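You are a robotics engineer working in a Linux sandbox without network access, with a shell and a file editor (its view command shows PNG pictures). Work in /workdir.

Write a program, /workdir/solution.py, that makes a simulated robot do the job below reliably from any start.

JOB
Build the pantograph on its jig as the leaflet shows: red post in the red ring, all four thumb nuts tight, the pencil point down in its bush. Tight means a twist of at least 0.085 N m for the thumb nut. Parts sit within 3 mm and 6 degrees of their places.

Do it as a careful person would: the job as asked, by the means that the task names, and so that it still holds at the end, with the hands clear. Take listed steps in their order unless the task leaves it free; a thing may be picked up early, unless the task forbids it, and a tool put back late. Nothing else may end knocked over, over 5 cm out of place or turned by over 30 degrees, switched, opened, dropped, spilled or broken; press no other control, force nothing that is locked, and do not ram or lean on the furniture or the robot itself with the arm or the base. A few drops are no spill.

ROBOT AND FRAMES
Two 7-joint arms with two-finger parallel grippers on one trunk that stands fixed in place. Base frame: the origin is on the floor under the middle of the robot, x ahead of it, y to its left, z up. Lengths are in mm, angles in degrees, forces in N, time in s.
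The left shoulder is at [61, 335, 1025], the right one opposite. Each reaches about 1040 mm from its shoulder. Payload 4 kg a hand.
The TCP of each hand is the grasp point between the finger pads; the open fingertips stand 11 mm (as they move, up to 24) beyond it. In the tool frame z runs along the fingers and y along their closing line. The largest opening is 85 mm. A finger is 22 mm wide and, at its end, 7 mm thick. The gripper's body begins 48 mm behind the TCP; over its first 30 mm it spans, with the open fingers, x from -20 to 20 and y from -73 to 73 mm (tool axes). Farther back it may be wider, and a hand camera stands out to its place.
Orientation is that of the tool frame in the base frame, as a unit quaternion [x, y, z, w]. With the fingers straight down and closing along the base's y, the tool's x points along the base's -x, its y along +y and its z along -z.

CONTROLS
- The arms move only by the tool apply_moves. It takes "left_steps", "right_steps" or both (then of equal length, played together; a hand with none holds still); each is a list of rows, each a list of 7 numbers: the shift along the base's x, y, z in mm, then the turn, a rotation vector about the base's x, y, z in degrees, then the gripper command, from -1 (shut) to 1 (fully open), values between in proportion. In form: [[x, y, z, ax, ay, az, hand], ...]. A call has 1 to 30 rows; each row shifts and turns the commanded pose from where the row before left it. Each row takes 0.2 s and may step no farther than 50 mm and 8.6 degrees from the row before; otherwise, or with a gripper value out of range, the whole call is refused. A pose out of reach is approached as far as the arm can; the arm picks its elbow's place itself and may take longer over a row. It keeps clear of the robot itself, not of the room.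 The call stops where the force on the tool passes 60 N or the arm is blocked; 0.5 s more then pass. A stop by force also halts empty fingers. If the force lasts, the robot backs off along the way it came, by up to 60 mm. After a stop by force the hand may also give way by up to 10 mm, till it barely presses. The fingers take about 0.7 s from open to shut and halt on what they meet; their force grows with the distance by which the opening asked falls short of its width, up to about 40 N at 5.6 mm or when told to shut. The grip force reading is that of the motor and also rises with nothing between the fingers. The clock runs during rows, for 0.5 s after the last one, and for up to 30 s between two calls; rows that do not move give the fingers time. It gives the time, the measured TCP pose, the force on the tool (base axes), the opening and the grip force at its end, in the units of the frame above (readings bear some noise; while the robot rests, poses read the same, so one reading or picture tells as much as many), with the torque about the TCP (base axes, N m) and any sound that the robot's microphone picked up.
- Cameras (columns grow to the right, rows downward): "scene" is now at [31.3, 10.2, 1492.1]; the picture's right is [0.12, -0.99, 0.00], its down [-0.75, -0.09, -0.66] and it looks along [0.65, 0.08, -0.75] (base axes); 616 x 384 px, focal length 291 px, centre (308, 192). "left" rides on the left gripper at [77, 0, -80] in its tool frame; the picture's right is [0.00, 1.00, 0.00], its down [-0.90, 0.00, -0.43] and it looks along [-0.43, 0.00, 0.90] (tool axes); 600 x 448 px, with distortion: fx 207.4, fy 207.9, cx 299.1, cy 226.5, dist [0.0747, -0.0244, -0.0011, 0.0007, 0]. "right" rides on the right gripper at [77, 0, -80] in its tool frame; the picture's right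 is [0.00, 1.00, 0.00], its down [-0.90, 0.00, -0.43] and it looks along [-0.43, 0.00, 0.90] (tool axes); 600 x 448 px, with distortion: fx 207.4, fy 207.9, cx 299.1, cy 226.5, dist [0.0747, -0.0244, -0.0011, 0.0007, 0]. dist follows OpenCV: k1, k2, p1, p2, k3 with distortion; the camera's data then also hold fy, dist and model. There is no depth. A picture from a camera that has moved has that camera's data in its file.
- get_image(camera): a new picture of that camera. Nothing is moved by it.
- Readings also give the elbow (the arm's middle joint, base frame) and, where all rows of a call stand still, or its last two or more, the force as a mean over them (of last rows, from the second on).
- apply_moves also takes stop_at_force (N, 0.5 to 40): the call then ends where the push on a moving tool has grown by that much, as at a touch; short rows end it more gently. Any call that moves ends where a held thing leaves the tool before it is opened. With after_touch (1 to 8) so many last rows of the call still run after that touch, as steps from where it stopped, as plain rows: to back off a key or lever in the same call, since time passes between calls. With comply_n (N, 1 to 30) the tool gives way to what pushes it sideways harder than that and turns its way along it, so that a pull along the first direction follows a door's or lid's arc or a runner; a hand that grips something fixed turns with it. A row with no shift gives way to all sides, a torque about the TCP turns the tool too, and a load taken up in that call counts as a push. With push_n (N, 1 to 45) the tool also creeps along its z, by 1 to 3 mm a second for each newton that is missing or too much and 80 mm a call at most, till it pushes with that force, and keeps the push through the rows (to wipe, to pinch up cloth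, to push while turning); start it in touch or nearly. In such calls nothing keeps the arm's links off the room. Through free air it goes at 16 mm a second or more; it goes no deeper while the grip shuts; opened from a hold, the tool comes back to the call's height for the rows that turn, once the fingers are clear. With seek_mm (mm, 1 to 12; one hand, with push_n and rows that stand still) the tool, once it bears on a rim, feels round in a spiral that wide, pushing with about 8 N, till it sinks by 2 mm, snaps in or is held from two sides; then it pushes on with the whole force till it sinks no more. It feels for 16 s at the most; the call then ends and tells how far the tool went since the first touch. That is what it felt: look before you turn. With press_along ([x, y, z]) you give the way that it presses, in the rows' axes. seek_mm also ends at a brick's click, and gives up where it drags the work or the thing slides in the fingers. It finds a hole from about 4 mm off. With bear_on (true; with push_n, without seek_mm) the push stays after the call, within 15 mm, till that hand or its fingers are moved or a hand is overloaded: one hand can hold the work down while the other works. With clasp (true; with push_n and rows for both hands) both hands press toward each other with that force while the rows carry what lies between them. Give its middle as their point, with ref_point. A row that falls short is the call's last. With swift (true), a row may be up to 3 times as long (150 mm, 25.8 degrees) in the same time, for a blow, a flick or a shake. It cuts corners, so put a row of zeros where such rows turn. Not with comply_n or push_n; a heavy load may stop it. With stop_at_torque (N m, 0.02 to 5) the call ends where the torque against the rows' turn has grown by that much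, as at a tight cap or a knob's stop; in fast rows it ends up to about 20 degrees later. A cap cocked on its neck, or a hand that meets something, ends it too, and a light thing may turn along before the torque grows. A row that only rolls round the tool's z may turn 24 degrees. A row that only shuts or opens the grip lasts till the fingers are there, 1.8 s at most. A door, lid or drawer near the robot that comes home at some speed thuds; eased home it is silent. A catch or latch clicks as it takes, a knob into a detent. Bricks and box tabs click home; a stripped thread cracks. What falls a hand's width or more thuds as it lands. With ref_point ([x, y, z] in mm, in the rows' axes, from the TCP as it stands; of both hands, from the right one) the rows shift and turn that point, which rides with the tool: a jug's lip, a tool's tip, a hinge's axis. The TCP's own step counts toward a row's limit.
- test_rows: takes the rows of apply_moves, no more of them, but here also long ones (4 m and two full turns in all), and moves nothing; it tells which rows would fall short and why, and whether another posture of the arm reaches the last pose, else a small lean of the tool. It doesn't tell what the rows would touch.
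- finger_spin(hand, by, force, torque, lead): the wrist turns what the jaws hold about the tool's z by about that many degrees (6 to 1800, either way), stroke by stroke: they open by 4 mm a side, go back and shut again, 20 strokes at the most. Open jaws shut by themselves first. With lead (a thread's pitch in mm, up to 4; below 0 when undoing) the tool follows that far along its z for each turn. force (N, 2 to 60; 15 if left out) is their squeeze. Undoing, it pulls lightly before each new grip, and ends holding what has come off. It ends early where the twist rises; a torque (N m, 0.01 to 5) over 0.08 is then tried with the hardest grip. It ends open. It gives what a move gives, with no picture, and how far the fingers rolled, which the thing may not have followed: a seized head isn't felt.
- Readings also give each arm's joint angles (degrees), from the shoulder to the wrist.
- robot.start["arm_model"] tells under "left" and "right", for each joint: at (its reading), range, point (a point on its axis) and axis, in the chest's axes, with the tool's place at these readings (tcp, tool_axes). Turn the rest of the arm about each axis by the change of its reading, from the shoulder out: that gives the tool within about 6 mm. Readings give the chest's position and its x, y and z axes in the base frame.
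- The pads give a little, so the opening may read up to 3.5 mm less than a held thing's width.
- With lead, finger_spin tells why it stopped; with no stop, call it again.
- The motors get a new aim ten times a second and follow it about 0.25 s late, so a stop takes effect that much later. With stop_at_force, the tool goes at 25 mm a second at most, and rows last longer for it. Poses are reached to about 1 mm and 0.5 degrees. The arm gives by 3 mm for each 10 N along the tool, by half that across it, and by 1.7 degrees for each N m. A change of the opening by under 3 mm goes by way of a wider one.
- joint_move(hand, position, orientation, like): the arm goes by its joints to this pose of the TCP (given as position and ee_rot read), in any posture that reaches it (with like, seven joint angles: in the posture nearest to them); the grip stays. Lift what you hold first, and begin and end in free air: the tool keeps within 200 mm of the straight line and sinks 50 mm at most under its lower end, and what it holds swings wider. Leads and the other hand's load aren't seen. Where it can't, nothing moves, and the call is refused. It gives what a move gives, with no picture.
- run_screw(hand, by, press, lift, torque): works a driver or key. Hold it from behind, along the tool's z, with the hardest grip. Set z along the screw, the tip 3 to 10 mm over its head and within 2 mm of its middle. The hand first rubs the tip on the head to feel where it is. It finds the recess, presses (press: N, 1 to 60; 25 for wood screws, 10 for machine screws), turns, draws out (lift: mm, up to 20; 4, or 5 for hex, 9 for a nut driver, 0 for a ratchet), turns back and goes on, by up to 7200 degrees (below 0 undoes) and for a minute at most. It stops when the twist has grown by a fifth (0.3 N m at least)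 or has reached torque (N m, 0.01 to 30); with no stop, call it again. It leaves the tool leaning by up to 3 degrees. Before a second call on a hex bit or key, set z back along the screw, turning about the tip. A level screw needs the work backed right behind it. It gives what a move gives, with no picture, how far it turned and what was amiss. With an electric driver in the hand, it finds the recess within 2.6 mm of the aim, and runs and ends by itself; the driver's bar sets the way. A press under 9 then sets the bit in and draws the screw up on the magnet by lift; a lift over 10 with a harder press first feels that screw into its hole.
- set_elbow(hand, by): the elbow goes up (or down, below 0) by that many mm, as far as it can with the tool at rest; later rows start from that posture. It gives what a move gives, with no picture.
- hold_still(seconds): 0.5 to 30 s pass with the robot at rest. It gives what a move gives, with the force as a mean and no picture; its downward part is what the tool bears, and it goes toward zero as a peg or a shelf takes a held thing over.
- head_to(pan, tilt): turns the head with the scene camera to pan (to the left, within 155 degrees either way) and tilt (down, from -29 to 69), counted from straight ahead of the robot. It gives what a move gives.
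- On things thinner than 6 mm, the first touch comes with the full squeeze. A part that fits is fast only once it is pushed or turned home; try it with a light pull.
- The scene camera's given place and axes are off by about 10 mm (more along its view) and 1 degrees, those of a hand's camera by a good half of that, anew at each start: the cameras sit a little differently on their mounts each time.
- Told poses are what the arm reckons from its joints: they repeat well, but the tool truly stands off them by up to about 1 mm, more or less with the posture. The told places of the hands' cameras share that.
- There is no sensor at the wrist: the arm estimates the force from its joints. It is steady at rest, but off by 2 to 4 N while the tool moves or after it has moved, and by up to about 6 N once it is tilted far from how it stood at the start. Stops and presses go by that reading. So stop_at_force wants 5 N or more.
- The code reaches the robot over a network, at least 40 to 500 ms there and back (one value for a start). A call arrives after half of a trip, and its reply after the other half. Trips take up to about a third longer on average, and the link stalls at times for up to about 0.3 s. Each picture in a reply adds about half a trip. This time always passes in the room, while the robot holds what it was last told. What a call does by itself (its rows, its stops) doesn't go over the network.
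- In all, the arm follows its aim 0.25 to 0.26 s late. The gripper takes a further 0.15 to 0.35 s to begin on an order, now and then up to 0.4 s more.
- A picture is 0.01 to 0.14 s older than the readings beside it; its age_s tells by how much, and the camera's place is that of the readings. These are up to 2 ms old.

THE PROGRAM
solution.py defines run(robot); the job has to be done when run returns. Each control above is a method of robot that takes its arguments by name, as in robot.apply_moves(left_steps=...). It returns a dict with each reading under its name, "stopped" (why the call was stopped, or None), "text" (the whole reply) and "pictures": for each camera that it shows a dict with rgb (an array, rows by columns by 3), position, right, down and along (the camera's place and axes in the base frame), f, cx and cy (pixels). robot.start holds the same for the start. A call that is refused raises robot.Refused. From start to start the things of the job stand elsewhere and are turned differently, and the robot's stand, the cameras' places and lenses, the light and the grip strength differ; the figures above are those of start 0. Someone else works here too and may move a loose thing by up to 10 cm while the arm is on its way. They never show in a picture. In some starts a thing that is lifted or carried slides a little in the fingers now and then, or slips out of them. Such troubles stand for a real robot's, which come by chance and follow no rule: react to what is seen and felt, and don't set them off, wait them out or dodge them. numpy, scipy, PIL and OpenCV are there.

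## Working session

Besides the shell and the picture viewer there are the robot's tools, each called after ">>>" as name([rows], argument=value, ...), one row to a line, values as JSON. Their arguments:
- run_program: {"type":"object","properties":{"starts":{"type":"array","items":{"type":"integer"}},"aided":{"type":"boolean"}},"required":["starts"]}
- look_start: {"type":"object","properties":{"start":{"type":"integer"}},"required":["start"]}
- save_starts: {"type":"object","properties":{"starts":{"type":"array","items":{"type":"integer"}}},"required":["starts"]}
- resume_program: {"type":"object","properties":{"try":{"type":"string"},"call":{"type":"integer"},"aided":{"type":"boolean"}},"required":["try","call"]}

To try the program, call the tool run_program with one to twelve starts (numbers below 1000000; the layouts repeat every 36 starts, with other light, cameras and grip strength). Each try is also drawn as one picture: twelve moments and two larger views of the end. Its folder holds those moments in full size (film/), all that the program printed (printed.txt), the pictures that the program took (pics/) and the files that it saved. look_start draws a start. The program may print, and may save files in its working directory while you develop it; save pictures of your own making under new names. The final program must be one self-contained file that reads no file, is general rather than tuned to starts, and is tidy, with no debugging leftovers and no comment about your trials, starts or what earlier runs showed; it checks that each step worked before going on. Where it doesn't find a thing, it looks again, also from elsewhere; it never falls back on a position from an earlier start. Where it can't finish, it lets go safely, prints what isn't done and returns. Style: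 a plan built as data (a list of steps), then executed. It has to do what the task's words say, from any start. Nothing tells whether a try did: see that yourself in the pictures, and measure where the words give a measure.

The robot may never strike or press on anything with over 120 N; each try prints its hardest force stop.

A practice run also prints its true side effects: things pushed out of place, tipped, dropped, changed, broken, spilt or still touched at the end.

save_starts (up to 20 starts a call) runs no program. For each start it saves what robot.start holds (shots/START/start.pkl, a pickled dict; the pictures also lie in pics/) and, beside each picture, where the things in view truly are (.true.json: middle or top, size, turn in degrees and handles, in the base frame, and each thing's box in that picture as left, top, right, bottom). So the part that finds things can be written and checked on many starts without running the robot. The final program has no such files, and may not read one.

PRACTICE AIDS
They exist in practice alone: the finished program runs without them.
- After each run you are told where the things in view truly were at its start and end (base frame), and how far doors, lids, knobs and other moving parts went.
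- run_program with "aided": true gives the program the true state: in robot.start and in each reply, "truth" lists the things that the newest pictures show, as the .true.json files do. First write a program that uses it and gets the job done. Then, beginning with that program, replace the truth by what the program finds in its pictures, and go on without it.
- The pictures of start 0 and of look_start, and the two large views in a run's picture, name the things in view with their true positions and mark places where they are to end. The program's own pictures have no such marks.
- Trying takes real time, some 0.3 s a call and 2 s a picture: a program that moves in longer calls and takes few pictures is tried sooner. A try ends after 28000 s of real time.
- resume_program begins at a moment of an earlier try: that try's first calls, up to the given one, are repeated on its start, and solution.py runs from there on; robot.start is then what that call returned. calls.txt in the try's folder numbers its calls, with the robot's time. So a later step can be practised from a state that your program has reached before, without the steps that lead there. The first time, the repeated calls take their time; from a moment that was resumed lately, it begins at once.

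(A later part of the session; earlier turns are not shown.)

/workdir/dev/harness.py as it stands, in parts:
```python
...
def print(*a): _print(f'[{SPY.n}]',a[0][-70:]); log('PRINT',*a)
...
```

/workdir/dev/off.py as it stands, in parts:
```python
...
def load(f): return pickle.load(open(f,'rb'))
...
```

```bash
cd /workdir; ls runs/030_start126/pics | grep png | sed -n '44,62p' | tr '\n' ' '; python3 - <<'EOF'
import glob, cv2, numpy as np, json
rows=[]
for f in sorted(glob.glob('runs/030_start126/pics/*_left.png')):
    c=json.load(open(f[:-3]+'json')); d=np.array([769,409,740.])-c['position']
    x,y,z=d@np.array(c['right']),d@np.array(c['down']),d@np.array(c['along'])
    u,v=c['cx']+c['f']*x/z,c['cy']+c['f']*y/z
    n=int(f.split('/')[-1][:3])
    if z>0 and 70<u<530 and 70<v<378 and n>200: rows.append((f,int(u),int(v),int(z)))
print([(r[0][-12:],r[3]) for r in rows])
t=[]
for f,u,v,z in rows[:6]:
    im=cv2.resize(cv2.imread(f),(540,403)); cv2.putText(im,f.split('/')[-1],(4,18),0,0.6,(0,0,255),2); t.append(im)
cv2.imwrite('m126.png',np.vstack([np.hstack(t[:3]),np.hstack(t[3:])]))
EOF
```

```text
193_left.png 195_left.png 197_left.png 209_left.png 211_left.png 213_left.png 225_left.png 227_left.png 230_left.png 232_left.png 236_left.png 238_left.png 240_left.png 242_left.png 244_left.png 247_left.png 250_right.png 252_right.png 254_right.png [('230_left.png', 147), ('232_left.png', 194), ('244_left.png', 243), ('308_left.png', 295), ('312_left.png', 253), ('314_left.png', 226), ('387_left.png', 217), ('389_left.png', 220), ('398_left.png', 294), ('402_left.png', 249), ('404_left.png', 222)]
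```

View /workdir/m126.png

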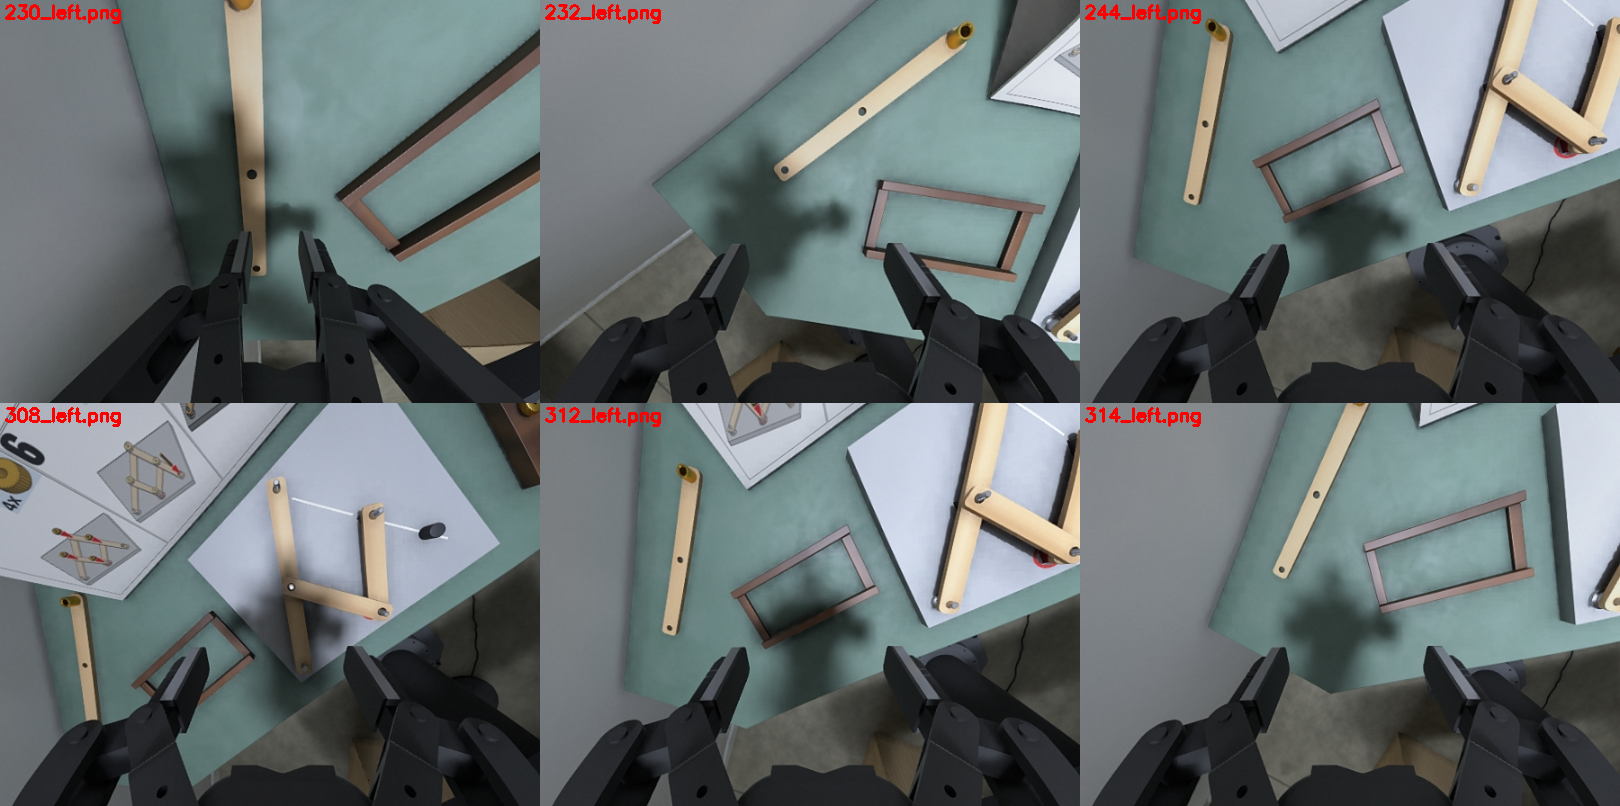

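```bash
cd /workdir; cat src/b_arm.py; sed -n '120,226p' src/c_shape.py
```

```text
# ---------------------------------------------------------------- arms

UPPER_ARM, FOREARM, WRIST_TO_TCP = 420.8, 314.4, 309.5
WIDEST, EMPTY = 85.0, 3.0
TURN_STEP = 8.4


def tip_reach(gap):
    """How far the fingertips stand beyond the TCP at an opening."""
    return np.interp(gap, [0, 14, 21, 30, 40, 50, 68, 85], [23.9, 24.2, 24.1, 23.4, 22.3, 20.8, 16.9, 11.3])


def between(start, goal, step, long_way=False):
    """Poses from one to another, in steps that a row can take."""
    (swing0, twist0), (swing1, twist1) = swing_twist(start[:3, :3]), swing_twist(goal[:3, :3])
    shift, swing, twist = goal[:3, 3] - start[:3, 3], swing1 - swing0, wrap(twist1 - twist0)
    twist -= np.copysign(360, twist) * long_way
    least = max(np.linalg.norm(shift) / step, (abs(twist) + np.linalg.norm(swing)) / TURN_STEP / 1.5, 1)
    for steps in range(int(np.ceil(least)), 1000):
        shares = np.arange(steps + 1)[:, None] / steps
        turns = turn(swing0 + shares * swing) @ turn(Z * (twist0 + shares * twist)) @ DOWN
        if np.linalg.norm(turn_of(turns[1:] @ turns[:-1].transpose(0, 2, 1)), axis=1).max() <= TURN_STEP:
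            return frame(start[:3, 3] + shares * shift, turns)


def through(poses, step=45):
    """Small steps from the first pose through the others."""
    return [pose for last, goal in zip(poses, poses[1:]) for pose in between(last, goal, step)[1:]]


class Link:
    """The robot together with its newest readings."""

    def __init__(self, robot):
        self.robot, self.reading = robot, robot.start

    def call(self, control, **arguments):
        try:
            reply = getattr(self.robot, control)(**arguments)
        except self.robot.Refused as refusal:
            raise Trouble(f"{control} was refused: {refusal}") from refusal
        if "left_position" in reply:
            self.reading = reply
        return reply


class Arm:
    """One arm: its commanded pose (aim), its opening (gap), its camera and what it can reach.

    Its poses are given in the frame `origin`, which becomes the jig's frame as this arm measures it.
    """

    def __init__(self, link, name):
        self.link, self.name = link, name
        self.side = 1 if name == "left" else -1
        start = link.robot.start
        self.shoulder = np.add(start["chest position"], [*start["arm_model"][name]["point"][0][:2], 0])
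        self.origin, self.camera_error, self.white = np.eye(4), np.eye(4), np.ones(3)
        self.aim, self.gap = self.pose, WIDEST

    def move_origin(self, pose):
        self.origin = self.origin @ pose
        self.aim, self.shoulder = inverse(pose) @ self.aim, carry(inverse(pose), self.shoulder)

    def read(self, what):
        return np.array(self.link.reading[f"{self.name}_{what}"])

    @property
    def pose(self):
        return inverse(self.origin) @ frame(self.read("position"), Rotation.from_quat(self.read("ee_rot")).as_matrix())

    @property
    def width(self):
        return float(self.read("gripper_width"))

    def posture(self, poses):
        """Shoulder-to-wrist distance, wrist bend, wrist roll and forearm roll, with the elbow up."""
        along = poses[..., :3, 2]
        to_wrist = poses[..., :3, 3] - WRIST_TO_TCP * along - self.shoulder
        stretch = np.linalg.norm(to_wrist, axis=-1)
        line = unit(to_wrist)
        up = unit(Z - line * line[..., 2:])
        ahead = (stretch ** 2 + UPPER_ARM ** 2 - FOREARM ** 2) / (2 * stretch)
        above = np.sqrt(np.maximum(UPPER_ARM ** 2 - ahead ** 2, 0))
        forearm = to_wrist - ahead[..., None] * line - above[..., None] * up
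        hinge = np.cross(along, forearm)
        roll = np.arctan2((hinge * poses[..., :3, 0]).sum(-1), (hinge * poses[..., :3, 1]).sum(-1))
        return (stretch, angle_between(forearm, along), self.side * np.degrees(roll),
                angle_between(hinge, np.cross(line, up)))

    def strain(self, poses):
        """Zero for easy poses, one at the limit of reach or of a wrist joint."""
        stretch, bend, roll, forearm_roll = self.posture(poses)
        return np.max([(stretch - 690) / 36, (430 - stretch) / 80, (bend - 95) / 15, (25 - bend) / 15,
                       (abs(roll) - 140) / 25, (forearm_roll - 60) / 35, 0 * roll], axis=0)

    def sweep(self, goals, step=45):
        """Small steps from the aim through some poses, turning each time the way that the wrist's range allows."""
        path, roll = [self.aim], self.read("joint angles")[6]
        for goal in goals:
            way = between(path[-1], goal, step)
            rolls = np.r_[roll, self.posture(way)[2]]
            if abs(np.unwrap(rolls, period=360)[-1]) > 180:
                way = between(path[-1], goal, step, long_way=True)
            path, roll = [*path, *way[1:]], rolls[-1]
        return path

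    def raise_elbow(self):
        """The elbow sinks aside as the arm works; bring it back over the line from shoulder to wrist."""
        for _ in range(4):
            across = unit(np.cross(Z, carry(self.pose, -WRIST_TO_TCP * Z) - self.shoulder))
            if abs(across @ (carry(inverse(self.origin), self.read("elbow")) - self.shoulder)) < 60:
                break
            self.link.call("set_elbow", hand=self.name, by=100)

    def rows(self, path, gap=None):
        """One row for each pose of a path; the aim follows the rows as they are rounded."""
        self.gap = self.gap if gap is None else gap
        rows, aim = [], self.origin @ self.aim
        for pose in path:
            pose = self.origin @ pose
            row = np.round([*(pose[:3, 3] - aim[:3, 3]), *turn_of(pose[:3, :3] @ aim[:3, :3].T)], 1)
            aim = frame(aim[:3, 3] + row[:3], turn(row[3:]) @ aim[:3, :3])
            rows.append([*row.tolist(), round(2 * self.gap / WIDEST - 1, 3)])
        self.aim = inverse(self.origin) @ aim
        return rows

    def play(self, rows, **options):
        """Play rows; tell whether they were stopped."""
        for first in range(0, len(rows), 30):
            reply = self.link.call("apply_moves", **{f"{self.name}_steps": rows[first:first + 30]}, **options)
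            if "out of reach" in reply["text"]:
                self.aim = self.pose
                raise Trouble(f"the {self.name} hand came to the end of its reach")
            if reply["stopped"]:
                return True
        return False

    def glide(self, rows):
        """Play rows that should meet nothing."""
        if self.play(rows):
            self.aim, why = self.pose, self.link.reading["stopped"]
            raise (Slipped if "left the tool" in why else Trouble)(why)

    def move(self, pose, gap=None, step=45, rest=0):
        self.glide(self.rows(through([self.aim, pose], step) + [pose] * rest, gap))

    def grip(self, gap):
        self.move(self.aim, gap=gap)
        return self.width

    def feel(self, shift, force=6, step=2):
        """Go along a line until something is touched; tell whether that happened."""
        start, way = self.aim, unit(np.asarray(shift, float))
        touched = self.play(self.rows(through([start, shifted(start, shift)], step)), stop_at_force=force)
        if touched:
            self.aim = shifted(start, way * (way @ (self.pose[:3, 3] - start[:3, 3])))
        return touched

    def seek(self, radius, force=9):
        """Press down and feel round for the hole; tell whether it seems to be found."""
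        found = self.play(self.rows([self.aim] * 2), push_n=force, seek_mm=radius, press_along=[0, 0, -1])
        self.aim = self.pose
        return found

    def wipe(self, shift, force=8):
        """Press along the fingers and go along a line."""
        self.play(self.rows([self.aim] * 3 + through([self.aim, shifted(self.aim, shift)], 8)), push_n=force)
        self.aim = self.pose

    def true_up(self):
        """Correct the aim, which drifts with every stop; the arm has to be at rest."""
        drift = inverse(self.aim) @ self.pose
        self.aim = self.aim @ frame(drift[:3, 3] / 2, turn(turn_of(drift[:3, :3]) / 2))

    def look(self):
        return View(self, self.link.call("get_image", camera=self.name)["pictures"][self.name])


    def __init__(self, shape, pose=np.eye(4), score=1.0):
        self.shape, self.pose, self.score = shape, pose, score

    @property
    def heart(self):
        return carry(self.pose, self.shape.heart)

    @property
    def middle(self):
        return carry(self.pose, self.shape.middle)

    @property
    def cloud(self):
        return carry(self.pose, self.shape.cloud)

    def distance(self, points):
        return self.shape.distance(carry(inverse(self.pose), points))

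    def heights(self, places):
        """How high its top is over level places."""
        eye, back = self.middle + 1e6 * Z, inverse(self.pose)
        return eye[2] * (1 - self.shape.entry(carry(back, eye), carry(back, level(places, 0))))

    def hides(self, eye, points):
        """Which points it screens from an eye."""
        rays = unit(points - eye)
        hidden = np.linalg.norm(np.cross(rays, self.middle - eye), axis=1) < self.shape.radius
        if hidden.any():
            back = inverse(self.pose)
            hidden[hidden] = self.shape.entry(carry(back, eye), carry(back, (points - 3 * rays)[hidden])) < 1
        return hidden


class JigMarks:
    """What shows on the jig's top: its rim, the pockets and the red ring."""

    middle = np.array([85.0, 0, 0])

    def __init__(self):
        ring = level(circle(20), 0)
        self.lines = [("light", *self.square_rims([box(*JIG_TOP, (-1, 0), 18)])),
                      ("dark", *self.square_rims([box((x - POCKET, x + POCKET), (y - POCKET, y + POCKET), (-1, 0), 5)
                                                  for x, y in JOINTS.values()])),
                      ("red", np.vstack([ring * 14.45, ring * 11.45]), np.vstack([np.cross(Z, ring)] * 2),
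                       np.vstack([ring, -ring]))]

    @staticmethod
    def square_rims(solids):
        shape = Shape(*solids)
        top = shape.points[:, 2] == 0
        return shape.points[top], shape.tangents[top], shape.faces[top, 0]

    def contours(self, eye):
        return self.lines


@lru_cache(maxsize=None)
def hand_shape(gap):
    """The gripper at an opening, in the tool frame: fingers first, then body, camera and wrist."""
    def both(inner, outer):
        return (inner, outer), (-outer, -inner)

    tip, half = tip_reach(gap), gap / 2
    pads = [box((-11, 11), y, (tip - 38, tip)) for y in both(half, half + 7.5)]
    backs = [box((-8, 8), y, (tip - 38, tip - 4), 4) for y in both(half + 7, half + 13)]
    knuckles = [Solid(level(rectangle((-20, 20), root), -70), level(rectangle((-16, 16), end), tip - 38), 10)
                for root, end in zip(both(10, 66 + gap / 10), both(half + 2, half + 31))]
    return Shape(*pads, *backs, *knuckles,
                 box((-20, 20), (-30, 30), (-70, -47), 15), box((-20, 20), (-72, 72), (-98, -70), 15),
                 cone((46, 38), (-330, -88), sides=10, spacing=40), box((-58, -36), (-20, 20), (-126, -80), 15),
                 Solid(level(rectangle((65, 104), (-24, 24)), -120), level(rectangle((70, 96), (-24, 24)), -78), 15),
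                 box((0, 94), (-46, 46), (-190, -135), 25))


# ---------------------------------------------------------------- the kit and its bench

TABLE = -18.0
JIG_TOP = (-24, 193.6), (-130, 130)
JOINTS = {"ring": (0, 0), "left": (84.8, 53), "right": (84.8, -53), "far": (169.6, 0)}
PIVOT, BUSH = (0, 106), (0, -106)
POCKET = 7.42
BAR_THICKNESS = 6.0

JIG_MARKS = JigMarks()
POST_BODY = box((-7, 7), (-7, 7), (5, 23)), cone((3.5, 3.5), (23, 35)), cone((2.75, 2.75), (35, 45.5))
BLACK_POST = Shape(*POST_BODY, cone((3, 5), (0, 5)), tone="post")
RED_POST = Shape(*POST_BODY, cone((0.5, 4), (0, 5)), tone="post")
SHORT_BAR, LONG_BAR = Bar(120), Bar(220)
BUSH_BAR = Bar(220, cone((7, 7), (6, 20), at=(100, 0)))
NUT = Shape(cone((10.5, 10.5), (4, 12), sides=24), cone((6.5, 6.5), (0, 4)), tone="yellow")
PENCIL = Shape(cone((3.9, 3.9), (14, 85), sides=12), cone((0.5, 3.9), (0, 14), sides=12), tone="yellow")
BOARD = Shape(box((-120, 120), (-45, 45), (0, 20), 8), tone="brown")
REST = Shape(*(box((x - 5, x + 5), (-88, 88), (0, 14), 6) for x in (-40, 40)),
             *(box((-35, 35), (y - 5, y + 5), (0, 8), 6) for y in (-83, 83)), tone="brown")

JIG = Thing(Shape(box(*JIG_TOP, (TABLE, 0), 6)))
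JIG_FITTINGS = [Thing(Shape(cone((11, 11), (0, 3)), cone((8, 8), (3, 10)), cone((3.5, 3.5), (10, 23.5))),
                      frame([*PIVOT, 0])),
                Thing(Shape(cone((7, 7), (0, 16))), frame([29, -87, 0]))]
TABLE_TOP = np.array([[-67, -365], [79, -509], [621, 33], [79, 574], [-67, 432]])
DESK = Thing(Shape(Solid(level(TABLE_TOP, TABLE - 30), level(TABLE_TOP, TABLE), 1e3)))
LEAFLET = Thing(Shape(Solid(level(rectangle((220, 420), (-177, 247)), TABLE),
                            level(rectangle((400, 420), (-177, 247)), 250), 10)))
WALLS = [Thing(Shape(box((0, 900), (-2e3, 2e3), (-700, 2e3), 1e4)), frame([621, 33, 0], turn(Z * yaw)))
         for yaw in (45, -45)]
```

```bash
cd /workdir; cat build.sh; ls dev; cat dev/off.py; cat dev/harness.py; cat dev/sub.py; wc -l dev/mock.py
```

```text
cd /workdir; if [ "$1" = final ]; then cat src/*.py > solution.py; else cat src/*.py $1 dev/harness.py > solution.py; fi; python3 -c "import ast;ast.parse(open('solution.py').read())"
ba0.py
base.py
e1.py
e2.py
e3.py
e4.py
e5.py
exp1.py
exp2.py
exp3.py
exp4.py
geo.py
harness.py
l0.npy
l1.npy
lg.sh
mock.py
off.py
offres.pkl
r0.npy
r1.npy
resume.py
slips.py
solution_017.py
sub.py
t1.py
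t10.py
t11.py
t12.py
t13.py
t14.py
t15.py
t16.py
t17.py
t18.py
t2.py
t3.py
t4.py
t5.py
t6.py
t7.py
t8.py
t9.py
u1.py
u2.py
u3.py
u4.py
u5.py
u6.py
u7.py
v1.py
v2.py
v3.py
v4.py
v5.py
v6.py
v7.py
w1.py
w2.py
w3.py
w4.py
w5.py
w6.py
x.py
x1.py
x2.py
x3.py
x4.py
x5.py
x6.py
x6_0.001.pkl
x6_0.5.pkl
x7.py
y1.py
y10.py
y11.py
y12.py
y13.py
y14.py
y15.py
y16.py
y17.py
y18.py
y19.py
y2.py
y20.py
y21.py
y22.py
y23.py
y24.py
y3.py
y4.py
y5.py
y5_020.pkl
y5_021.pkl
y6.py
y7.py
y8.py
y9.py
"""offline helpers: exec the src files"""
import glob, pickle, sys, os, time
exec(''.join(open(f).read() for f in sorted(glob.glob('/workdir/src/*.py'))))
np.set_printoptions(precision=2,suppress=True,linewidth=180)
CAMERA = frame([77, 0, -80], turn(-Y * 25.5) @ turn(Z * 90))
def load(f): return pickle.load(open(f,'rb'))
def save(n,im): cv2.imwrite(n,np.clip(im,0,255).astype('uint8')[...,::-1])
def grid(ims,n):
    ims=list(ims)
    while len(ims)%n: ims.append(ims[0]*0)
    return np.vstack([np.hstack(ims[i:i+n]) for i in range(0,len(ims),n)])
class FakeRobot:
    class Refused(Exception): pass
    def __init__(s,start): s.start=start
def arms_of(start):
    link=Link(FakeRobot(start)); return {h:Arm(link,h) for h in ('left','right')}
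def vec(p): return np.r_[p[:3,3],turn_of(p[:3,:3])]
def overlay(view,items,centre=None,half=60,zoom=4):
    im=view.picture['rgb']
    c=np.array([300,224]) if centre is None else view.project(np.array(centre,float)).round().astype(int)
    hx,hy=(300,224) if centre is None else (half,half)
    M=np.array([[zoom,0,-zoom*(c[0]-hx)],[0,zoom,-zoom*(c[1]-hy)]],float)
    im=cv2.warpAffine(im,M,(2*hx*zoom,2*hy*zoom),flags=cv2.INTER_CUBIC)
    for model,pose in items:
        for tone,pts,_,_ in model.contours(carry(inverse(pose),view.pose[:3,3])):
            if not len(pts): continue
            px=view.project(carry(pose,pts)); ok=view.shows(px)
            for p,o in zip(px@M[:,:2].T+M[:,2],ok): cv2.circle(im,tuple(p.round().astype(int)),1 if zoom>2 else 0,(0,255,255) if o else (255,0,255),-1)
    return im
def load_run(d):
    """arms, list of (call number, View, truth)"""
    r=load(f'{d}/rec.pkl'); A=arms_of(r['start']); out=[]
    for h,(o,c,*w) in (r.get('extra') or {}).items():
        A[h].move_origin(o); A[h].camera_error=c
        if w: A[h].white=w[0]
    for n,(k,kw,L) in enumerate(r['rec'],1):
        if 'left_position' in L: A['left'].link.reading=L
        elif k=='get_image':
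            h=kw['camera']; p=dict(L['pictures'][h]); p['rgb']=cv2.imread(f'{d}/p{n:04d}_{h}.png')[...,::-1].copy()
            v=View(A[h],p); v.n=n; v.truth=L.get('truth'); v.reading_tool=v.tool=A[h].pose; out.append(v)
    return A,out
def true_pose(t,origin):
    n=t['name']; c=np.array(t['centre'],float); y=t['yaw']; tilt=t['tilt']
    if 'post' in n: S=RED_POST if 'red' in n else BLACK_POST; R=turn(Z*y)@turn(-X*tilt)
    elif 'bar rest' in n: S=REST; R=turn(Z*(y+90))
    elif 'bar' in n: S=BUSH_BAR if 'bush' in n else LONG_BAR if 'long' in n else SHORT_BAR; R=turn(Z*y)
    elif 'nut' in n: S=NUT; R=turn(Z*y)@turn(-X*tilt)
    elif 'pencil' in n: S=PENCIL; R=turn(Z*y)@turn(-X*tilt*(tilt>10))
    elif 'board' in n: S=BOARD; R=turn(Z*(y+90)); c[2]=745
    else: return None,None
    return S,inverse(origin)@frame(c-R@S.middle,R)
def survey_run(s):
    A,V=load_run(f'runs/014_start{s}'); V=V[1:]
    for h in A: balance(A[h],[v for v in V if v.arm is A[h]][:6])
    T={(t['name'],tuple(t['centre'])):t for v in V for t in v.truth}
    return A,V,list(T.values())
STARTS=(3,6,9,15,19,20,24,28)
NAMES={v:k for k,v in list(globals().items()) if isinstance(v,Shape)}
def compare(th,T,origin):
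    best=None
    for t in T:
        S,P=true_pose(t,origin)
        if S is None: continue
        d=th.middle-carry(P,S.middle)
        if best is None or np.linalg.norm(d)<np.linalg.norm(best[0]): best=(d,S,P,t)
    d,S,P,t=best
    ax=angle_between(th.pose[:3,2],P[:3,2]); per=90 if S in(BLACK_POST,RED_POST) else 360 if S is BUSH_BAR else 180
    yaw=wrap(heading((P[:3,:3].T@th.pose[:3,:3])[:,0]),per) if S not in(NUT,PENCIL) else 0
    return d,ax,yaw,S,t
OVERTURNED=overturned(NUT)

# ======== dev harness
import pickle, time, traceback, sys
np.set_printoptions(precision=2,suppress=True,linewidth=200)
T0=time.time()
_LOG=open('log.txt','w')
def log(*a):
    _LOG.write(' '.join(map(str,a))+'\n'); _LOG.flush()
class Spy:
    def __init__(s,r):
        s._r=r; s.start=r.start; s.Refused=r.Refused; s.n=0; s.extra=None; s.rec=[]; s.notes=[]; s.truth=r.start.get('truth'); s.last=r.start
    def __getattr__(s,k):
        f=getattr(s._r,k)
        def g(**kw):
            s.n+=1
            try: L=f(**kw)
            except s.Refused as e:
                log(f'  #{s.n} {k} REFUSED',e); raise
            if L.get('truth'): s.truth=L['truth']
            s.rec.append((k,kw,{a:({c:{x:y for x,y in p.items() if x!='rgb'} for c,p in b.items()} if a=='pictures' else b) for a,b in L.items()}))
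            if 'left_position' in L:
                s.last=L
                h=kw.get('hand') or ('left' if 'left_steps' in kw else 'right' if 'right_steps' in kw else getattr(s,'h','left')); s.h=h
                R=Rotation.from_quat(L[h+'_ee_rot']).as_matrix(); sw,tw=swing_twist(R)
                extra=[l[:150].replace('the commanded pose','').replace('the force on the tool changed by as much as was asked','FORCE').replace('now lies on the row\'s line, as far along as the tool got','') for l in L['text'].split('\n') if not l.startswith(('time_s','left_','right_','chest','head','left j','right j'))]
                log(f'  #{s.n} {k[:5]} {h[0]} t{L["time_s"]} T{time.time()-T0:.0f}',L[h+'_position'],'sw %.1f %.1f tw %.1f'%(sw[0],sw[1],tw),'F',L[h+'_contact_force'],'Tz %.2f'%np.dot(L[h+'_torque'],R[:,2]),'w',L[h+'_gripper_width'],L[h+'_gripper_force'],'j7',L[h+'_joint angles'][6],*extra)
            elif k=='get_image':
                c=kw['camera']; p=L['pictures'][c]
                cv2.imwrite(f'p{s.n:04d}_{c}.png',p['rgb'][...,::-1]); log(f'  #{s.n} pic {c}')
            else: log(f'  #{s.n} {k}',L['text'][:200])
            return L
        return g
    def dump(s): pickle.dump(dict(start=s.start,rec=s.rec,extra=s.extra,notes=s.notes),open('rec.pkl','wb'))
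def show_truth(spy,cam,word,near=None):
    for t in spy.get_image(camera=cam)['truth']:
        if word in t['name'] and (near is None or np.hypot(*(np.array(t['centre'][:2])-near[:2]))<25): log('   T',t['name'],t['centre'],t['yaw'],t['tilt'],t['foot_top_z'])
NAMES={v:k for k,v in list(globals().items()) if isinstance(v,Shape)}
def vec(p): return np.r_[p[:3,3],turn_of(p[:3,:3])]
def note(kind,**k): SPY.notes.append((SPY.n,kind,k))
def th_desc(t): return f'{NAMES.get(t.shape)} {t.score:.2f} {t.middle.round(1)} tilt {angle_between(t.pose[:3,2],Z):.0f}'
def wrap_method(cls,name,before=None,after=None):
    f=getattr(cls,name)
    def g(self,*a,**k):
        if before: before(self,*a,**k)
        r=f(self,*a,**k)
        if after: after(r,self,*a,**k)
        return r
    setattr(cls,name,g)
def mv(kind):
    def f(self,m):
        log(kind.upper(),th_desc(m.thing),m.arm.name,f'cost {m.cost:.1f} w{m.width} final {m.final} tool',(m.thing.pose@m.hold)[:3,3],'->',(m.end@m.hold)[:3,3],'lean %.0f>%.0f'%tuple(angle_between((p@m.hold)[:3,2],-Z) for p in (m.thing.pose,m.end)))
        note(kind,shape=NAMES[m.thing.shape],pose=m.thing.pose,hold=m.hold,end=m.end,arm=m.arm.name,final=m.final,width=m.width,things=[(NAMES[t.shape],t.pose) for t in self.things(m.thing)])
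    return f
wrap_method(Builder,'pick',mv('pick')); wrap_method(Builder,'put',mv('put'))
def _cal(r,self,arm):
    log('CAL',arm.name,arm.origin[:3,3],heading(arm.origin[:3,0]),vec(arm.camera_error),arm.white)
    SPY.extra={a.name:(a.origin,a.camera_error,a.white) for a in self.arms}
wrap_method(Builder,'calibrate',None,_cal)
def _sv(r,self,*a):
    for t in self.loose: log('  SEEN',th_desc(t))
    note('survey',things=[(NAMES[t.shape],t.pose,t.score) for t in self.loose],built=[(NAMES[t.shape],t.pose) for t in self.built])
wrap_method(Builder,'survey',lambda s,*a:(log('SURVEY',*[th_desc(t) for x in a for t in x]),note('survey0')),_sv)
wrap_method(Builder,'look_closer',lambda s,t,*a:log('CLOSER',th_desc(t)))
wrap_method(Builder,'inspect',None,lambda r,s,p:(log('OFFSET',NAMES[p.shape],bool(sits(r,p)),'fit',round(LASTFIT[0],2),r and vec(inverse(p.pose)@r.pose)),note('offset',shape=NAMES[p.shape],pose=p.pose,r=0 if sits(r,p) else 9,built=[(NAMES[t.shape],t.pose) for t in s.built])))
def nut_yaw(arm,nut):
    c=carry(arm.origin,nut.middle); T=[t for t in SPY.get_image(camera=arm.name).get('truth',[]) if 'nut' in t['name'] and np.linalg.norm(t['centre']-c)<9]
    return (T[0]['yaw'],T[0]['centre'][2]) if T else None
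def _tw(r,b,arm,nut,angle): log('TWIST',angle,round(r,2),nut_yaw(arm,nut) if globals().get('AUDIT') else '')
wrap_method(Builder,'twist',lambda b,a,n,g:g==32 and globals().get('AUDIT') and log('BEFORE',nut_yaw(a,n)),_tw)
def _ti(r,b,arm,nut,arc):
    if r and angle_between(arm.aim[:3,2],-Z)<1 and abs(nut.pose[0,3])<1:
        for lim in globals().get('AUDIT',()):
            if lim: b.link.call('finger_spin',hand=arm.name,by=40,lead=1,torque=lim); log('AUDIT',lim,nut_yaw(arm,nut)); arm.aim=arm.pose
wrap_method(Builder,'tighten',None,_ti)
_held=Builder.check_held
def check_held(m):
    if sys._getframe(1).f_code.co_name=='put': m.arm.look()
    _held(m)
Builder.check_held=staticmethod(check_held)
wrap_method(Builder,'shove',lambda s,t:log('DRAG',th_desc(t)))
wrap_method(Builder,'screw',lambda s,n:log('SCREW',n.pose[:3,3]))
wrap_method(Arm,'feel',None,lambda r,s,*a,**k:log('   felt',r,s.aim[:3,3]))
wrap_method(Arm,'seek',None,lambda r,s,*a,**k:log('   SEEK',s.aim[:3,3]))
LASTFIT=[0]
_fit=fit
def fit(model,pose,views,*a,**k):
    r=_fit(model,pose,views,*a,**k)
    if k.get('camera_slack')==0.45: LASTFIT.append(r.score); LASTFIT[0]=max(LASTFIT[1:][-3:])
    if len(views)==1 and model in NAMES and sys._getframe(1).f_code.co_name in('confirm','put','check_grip'): log('   FIT',sys._getframe(1).f_code.co_name,round(r.score,2),r.count,carry(r.pose,model.middle)-carry(pose,model.middle),turn_of(r.pose[:3,:3]@pose[:3,:3].T))
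    return r
FAULT=[None]; RNG=[None]
_put=Builder.put
def put(b,m):
    f,FAULT[0]=FAULT[0],None; rng=RNG[0]
    if f=='drop':
        def glide(rows):
            del m.arm.glide; k=int(rng.integers(2,len(rows)-1)); log('FAULT drop at row',k,'of',len(rows))
            m.arm.play(rows[:k]); m.arm.play([[0]*6+[min(1,(m.width+8)/42.5-1)]]); m.arm.look(); m.arm.glide(rows[k:])
        m.arm.glide=glide
    elif f=='off' and m.final:
        d=turn(Z*rng.uniform(0,360))@X; P=m.end; log('FAULT slide',d)
        m=m._replace(end=shifted(spun(P,carry(P,m.thing.shape.middle),np.cross(Z,d)*rng.uniform(3,9)*('BAR' not in NAMES[m.thing.shape])),d*rng.uniform(2,5)))
    elif f=='off': FAULT[0]=f
    _put(b,m)
Builder.put=put
_carry_out=carry_out
def carry_out(b,step):
    r=_carry_out(b,step); SPY.dump(); return r
ALL=[t for st in PLAN for t in st]
def spied(task):
    def skill(b,*part,again=False):
        k=[t.words for t in ALL].index(task.words); log('TASK',k,task.words,'AGAIN'*again)
        note('state',step=k,again=again,arms={a.name:dict(origin=a.origin,camera_error=a.camera_error,white=a.white,aim=a.aim,gap=a.gap,shoulder=a.shoulder) for a in b.arms},busy=b.busy and b.busy.name,
             loose=b.loose and [(NAMES[t.shape],t.pose,t.score) for t in b.loose],built=[(NAMES[t.shape],t.pose) for t in b.built],surveys=b.surveys)
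        if k in PROBE and not again: log('EMPTY'); b.inspect(*part)
        if k and not again and RNG[0].random()<globals().get('FAULTS',[0]*14)[k]: FAULT[0]=RNG[0].choice(['drop','off'],p=[.8,.2])
        task.skill(b,*part,again=again)
    return Task(task.words,skill,*task.arguments)
PLAN=[[spied(t) for t in st if ALL.index(t) not in globals().get('SKIP',())] for st in PLAN]
PROBE=globals().get('PROBE',())
_print=print
def print(*a): _print(f'[{SPY.n}]',a[0][-70:]); log('PRINT',*a)
_run=run
def run(robot):
    global SPY
    SPY=Spy(robot); RNG[0]=np.random.default_rng(1 if 'STATE' in globals() else int(robot.start['pictures']['scene']['rgb'].sum()))
    if 'STATE' in globals():
        S=STATE; SPY.start={**S['start'],**robot.start}; init=Builder.__init__; G=globals()
        def __init__(b,r):
            init(b,r)
            for a in b.arms:
                for k,v in S['arms'][a.name].items(): setattr(a,k,np.array(v) if isinstance(v,list) else v)
                if a.name==S['busy']: b.busy=a
            SPY.extra={a.name:(a.origin,a.camera_error,a.white) for a in b.arms}
            b.built=[Thing(G[s],np.array(p)) for s,p in S['built']]; b.surveys=S['surveys']
            b.loose=S['loose'] and [Thing(G[s],np.array(p),q) for s,p,q in S['loose']]
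        Builder.__init__=__init__; words=[t.words for t in ALL[S['step']:]]
        PLAN[:]=[[t for t in st if t.words in words] for st in PLAN]
    try: _run(SPY)
    except Exception:
        log(traceback.format_exc()); _print('CRASH',traceback.format_exc()[-600:])
    finally: SPY.dump()
def sub(f,a,b,n=1):
    f='/workdir/'+(f if '/' in f else 'src/'+f)
    s=open(f).read(); assert s.count(a)>=1,(f,a); assert n!=1 or s.count(a)==1,(f,a,s.count(a)); open(f,'w').write(s.replace(a,b))
def span(f,a,b,new):
    f='/workdir/'+(f if '/' in f else 'src/'+f)
    s=open(f).read(); i=s.index(a); j=s.index(b,i) if b else len(s); open(f,'w').write(s[:i]+new+s[j:])
52 dev/mock.py
```

```bash
cd /workdir; cat dev/mock.py; sed -n '1,118p' src/c_shape.py
```

```text
__name__='x'
exec(open('/workdir/dev/t17.py').read())
class Mock:
    class Refused(Exception): pass
    def __init__(s,st,o):
        s.start=st; s.r=dict(st); s.t=0; s.n=0; s.o=o; s.b=None; s.pics=0; s.loaded=False
        s.aim={h:frame(st[h+'_position'],Rotation.from_quat(st[h+'_ee_rot']).as_matrix()) for h in('left','right')}
        s.A=arms_of(st); s.worst=0
    def reply(s,stopped=None):
        s.n+=1; s.t+=.8; s.r=dict(s.r,stopped=stopped,text=''); return s.r
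    def apply_moves(s,**k):
        h='left' if 'left_steps' in k else 'right'; rows=k[h+'_steps']; assert 1<=len(rows)<=30; stopped=None
        for row in rows:
            P=s.aim[h]; roll=np.linalg.norm(row[:3])<.01 and np.linalg.norm(np.cross(unit(np.array(row[3:6])),P[:3,2]))<.02
            assert np.linalg.norm(row[:3])<=50 and np.linalg.norm(row[3:6])<=(24 if roll else 8.6),row
            Q=frame(P[:3,3]+row[:3],turn(row[3:6])@P[:3,:3]); s.t+=.2
            if 'stop_at_force' in k and row[6]==-1 and not s.b.held and Q[2,3]-tip_reach(0)<752.5: stopped='force'; break
            s.aim[h]=Q; st,be,ro,_=s.A[h].posture(Q); assert s.n<3 or abs(ro-s.A[h].posture(P)[2])<60,('roll jump',ro); s.worst=max(s.worst,s.A[h].strain(Q)*(s.n>3))
        P=s.aim[h]; gap=(rows[-1][6]+1)/2*85; w=max(gap,s.b.held if gap<1 else 20.8 if gap<20 else 0)
        s.r=dict(s.r); s.r.update({h+'_position':P[:3,3],h+'_ee_rot':Rotation.from_matrix(P[:3,:3]).as_quat(),h+'_gripper_width':w,h+'_joint angles':[0]*6+[s.A[h].posture(P)[2]],h+'_torque':[0,0,.25*(gap<1)]})
        return s.reply(stopped)
    def hold_still(s,seconds): s.t+=seconds; return s.reply()
    def get_image(s,camera):
        C=s.aim[camera]@CAMERA; s.pics+=1; s.t+=.5
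        return dict(pictures={camera:dict(s.start['pictures'][camera],position=C[:3,3],right=C[:3,0],down=C[:3,1],along=C[:3,2])})
def fit(model,pose,views,*a,**k): return Fit(pose,.9 - .01*pose[2,3]/100,100,np.eye(4))
def balance(*a): pass
class Votes:
    def __init__(s,*a): pass
_B=Builder
Arm.raise_elbow=lambda s:None
Arm.true_up=lambda s:None
class Builder(_B):
    def __init__(s,r): super().__init__(r); r.b=s; s.held=0
    def screw(s,n): s.held=20.8; super().screw(n)
    def look_closer(s,thing,*a):
        arm = s.arms[int(thing.middle[1] < 60)]
        [s.look_at(arm, thing.middle, 160, lean, roll) for lean, roll in ((20, 110), (35, 180), (20, 250))]
        return [thing]
    def route(s,arm,goal,points,terrain):
        try: return super().route(arm,goal,points,terrain)
        except Trouble:
            print('   NOWAY',sys._getframe(2).f_code.co_name,vec(arm.aim)[:3],swing_twist(arm.aim[:3,:3]),np.array(arm.posture(arm.aim)),'->',goal[:3,3],swing_twist(goal[:3,:3]),np.array(arm.posture(goal)),[terrain.headroom(carry(p,points),2)[0] for p in (arm.aim,goal)]); raise
    def pick(s,m):
        if VERB: print('   ',NAMES[m.thing.shape],desc(m),round(s.link.robot.t))
        s.held=m.width; super().pick(m)
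VERB=len(sys.argv)==2
for s in map(int,sys.argv[1:]):
    t0=time.time(); A,loose,o=layout(s); M=Mock(load(f'shots/{s}/start.pkl'),o)
    def find_jig(arm): arm.glide(arm.rows(arm.sweep([viewpoints(arm,np.array([640,50,753.]),340)[0]]))); return o
    def find(se,votes,known): return [t for t in loose if TWINS.get(t.shape,t.shape) is se.shape and not any(np.linalg.norm(t.middle-b.middle)<7 for b in M.b.built)]
    print('start',s,end=' '); run(M); print(f'   sim {M.t:.0f}s calls {M.n} pics {M.pics} strain {M.worst:.2f} cpu {time.time()-t0:.0f}',flush=True)
# ---------------------------------------------------------------- shapes

class Solid:
    """A convex body between a lower and an upper outline: its face planes and points along its edges."""

    def __init__(self, low, high, spacing=3):
        next_low, next_high = np.roll(low, -1, axis=0), np.roll(high, -1, axis=0)
        sides = unit(np.cross(next_low + next_high - low - high, high - low))
        up = np.tile(Z, (len(low), 1))
        self.normals = np.vstack([sides, -Z, Z])
        self.offsets = np.r_[(sides * low).sum(1), -low[0, 2], high[0, 2]]
        starts = np.vstack([low, high, low])
        spans = np.vstack([next_low, next_high, high]) - starts
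        counts = np.ceil(np.linalg.norm(spans, axis=1) / spacing).astype(int)
        edge = np.repeat(np.arange(len(starts)), counts)
        shares = np.concatenate([(np.arange(count) + 0.5) / count for count in counts])
        self.corners = np.vstack([low, high])
        self.points, self.tangents = starts[edge] + shares[:, None] * spans[edge], unit(spans)[edge]
        self.faces = np.stack([np.vstack([sides] * 3), np.vstack([-up, up, np.roll(sides, 1, axis=0)])], 1)[edge]

    def entry(self, eye, rays):
        """After how many times its length each ray from an eye enters the body; infinite where it misses."""
        speed = rays @ self.normals.T
        reach = (self.offsets - self.normals @ eye) / np.where(speed == 0, 1e-9, speed)
        first = np.where(speed < 0, reach, 0).max(-1)
        return np.where(first < np.where(speed >= 0, reach, np.inf).min(-1), first, np.inf)


def level(outline, z):
    return np.c_[outline, np.full(len(outline), float(z))]


def rectangle(x, y):
    return np.array([[x[0], y[0]], [x[1], y[0]], [x[1], y[1]], [x[0], y[1]]], float)


def circle(count):
    angles = np.arange(count) * 2 * np.pi / count
    return np.c_[np.cos(angles), np.sin(angles)]


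def box(x, y, z, spacing=3):
    return Solid(level(rectangle(x, y), z[0]), level(rectangle(x, y), z[1]), spacing)


def cone(radii, z, at=(0, 0), sides=16, spacing=3):
    return Solid(*(level(circle(sides) * radius + at, height) for radius, height in zip(radii, z)), spacing)


def slab(length):
    """A bar with rounded corners."""
    arcs = circle(16)[np.arange(4)[:, None] * 4 + np.arange(5) - 16] * 7
    middles = np.array([[1, 1], [-1, 1], [-1, -1], [1, -1]]) * [length / 2 - 7, 3]
    outline = (arcs + middles[:, None]).reshape(-1, 2)
    return Solid(level(outline, 0), level(outline, BAR_THICKNESS), 5)


class Shape:
    """A body made of solids; `tone` names the picture channel in which it is bright."""

    def __init__(self, *solids, tone=None):
        self.solids, self.tone = solids, tone
        self.points, self.tangents, self.faces, self.corners = (
            np.concatenate([getattr(solid, name) for solid in solids])
            for name in ("points", "tangents", "faces", "corners"))
        self.cloud = np.vstack([self.points, self.corners])
        self.middle = (self.corners.min(0) + self.corners.max(0)) / 2
        self.top = np.r_[self.middle[:2], self.corners[:, 2].max()]
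        self.radius = np.linalg.norm(self.corners - self.middle, axis=1).max()

    def distance(self, points):
        """About how far each point is outside the body."""
        return np.min([(points @ solid.normals.T - solid.offsets).max(-1) for solid in self.solids], axis=0)

    def entry(self, eye, points):
        return np.min([solid.entry(eye, points - eye) for solid in self.solids], axis=0)

    @cached_property
    def probes(self):
        """Points scattered inside the body, and points scattered closely round it."""
        points = qmc.Halton(3, scramble=False).random(6000) * (np.ptp(self.corners, axis=0) + 16)
        points += self.corners.min(0) - 8
        distance = self.distance(points)
        return points[distance < -1.2][:60], points[(distance > 3.5) & (distance < 8)][:300]

    @cached_property
    def heart(self):
        """The middle of the body's bulk."""
        return np.median(self.probes[0], axis=0)

    def contours(self, eye):
        """The outline seen from an eye: tone, points, tangents and outward directions."""
        facing = np.einsum("nfk,nk->nf", self.faces, eye - self.points) > 0
        rim = facing[:, 0] != facing[:, 1]
        points, tangents = self.points[rim], self.tangents[rim]
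        outward = unit(np.cross(tangents, points - eye))
        outward *= np.sign((outward * self.faces[rim].sum(1)).sum(1))[:, None]
        free = np.isinf(self.entry(eye, points + outward))
        return [(self.tone, points[free], tangents[free], outward[free])]


class Bar(Shape):
    """A bar shows by the rim of its lit face; its sides are in shade."""

    def __init__(self, length, *bush):
        super().__init__(slab(length), *bush, tone="wood")
        self.length = length

    def contours(self, eye):
        board = self.solids[0]
        rim = board.faces[:, 1, 2] * eye[2] > 0
        for bush in self.solids[1:]:
            rim &= np.isinf(bush.entry(eye, board.points - eye))
        return [(self.tone, board.points[rim], board.tangents[rim], board.faces[rim, 0])]


class Thing:
    """A shape at a pose, and how well pictures agreed with that."""
```

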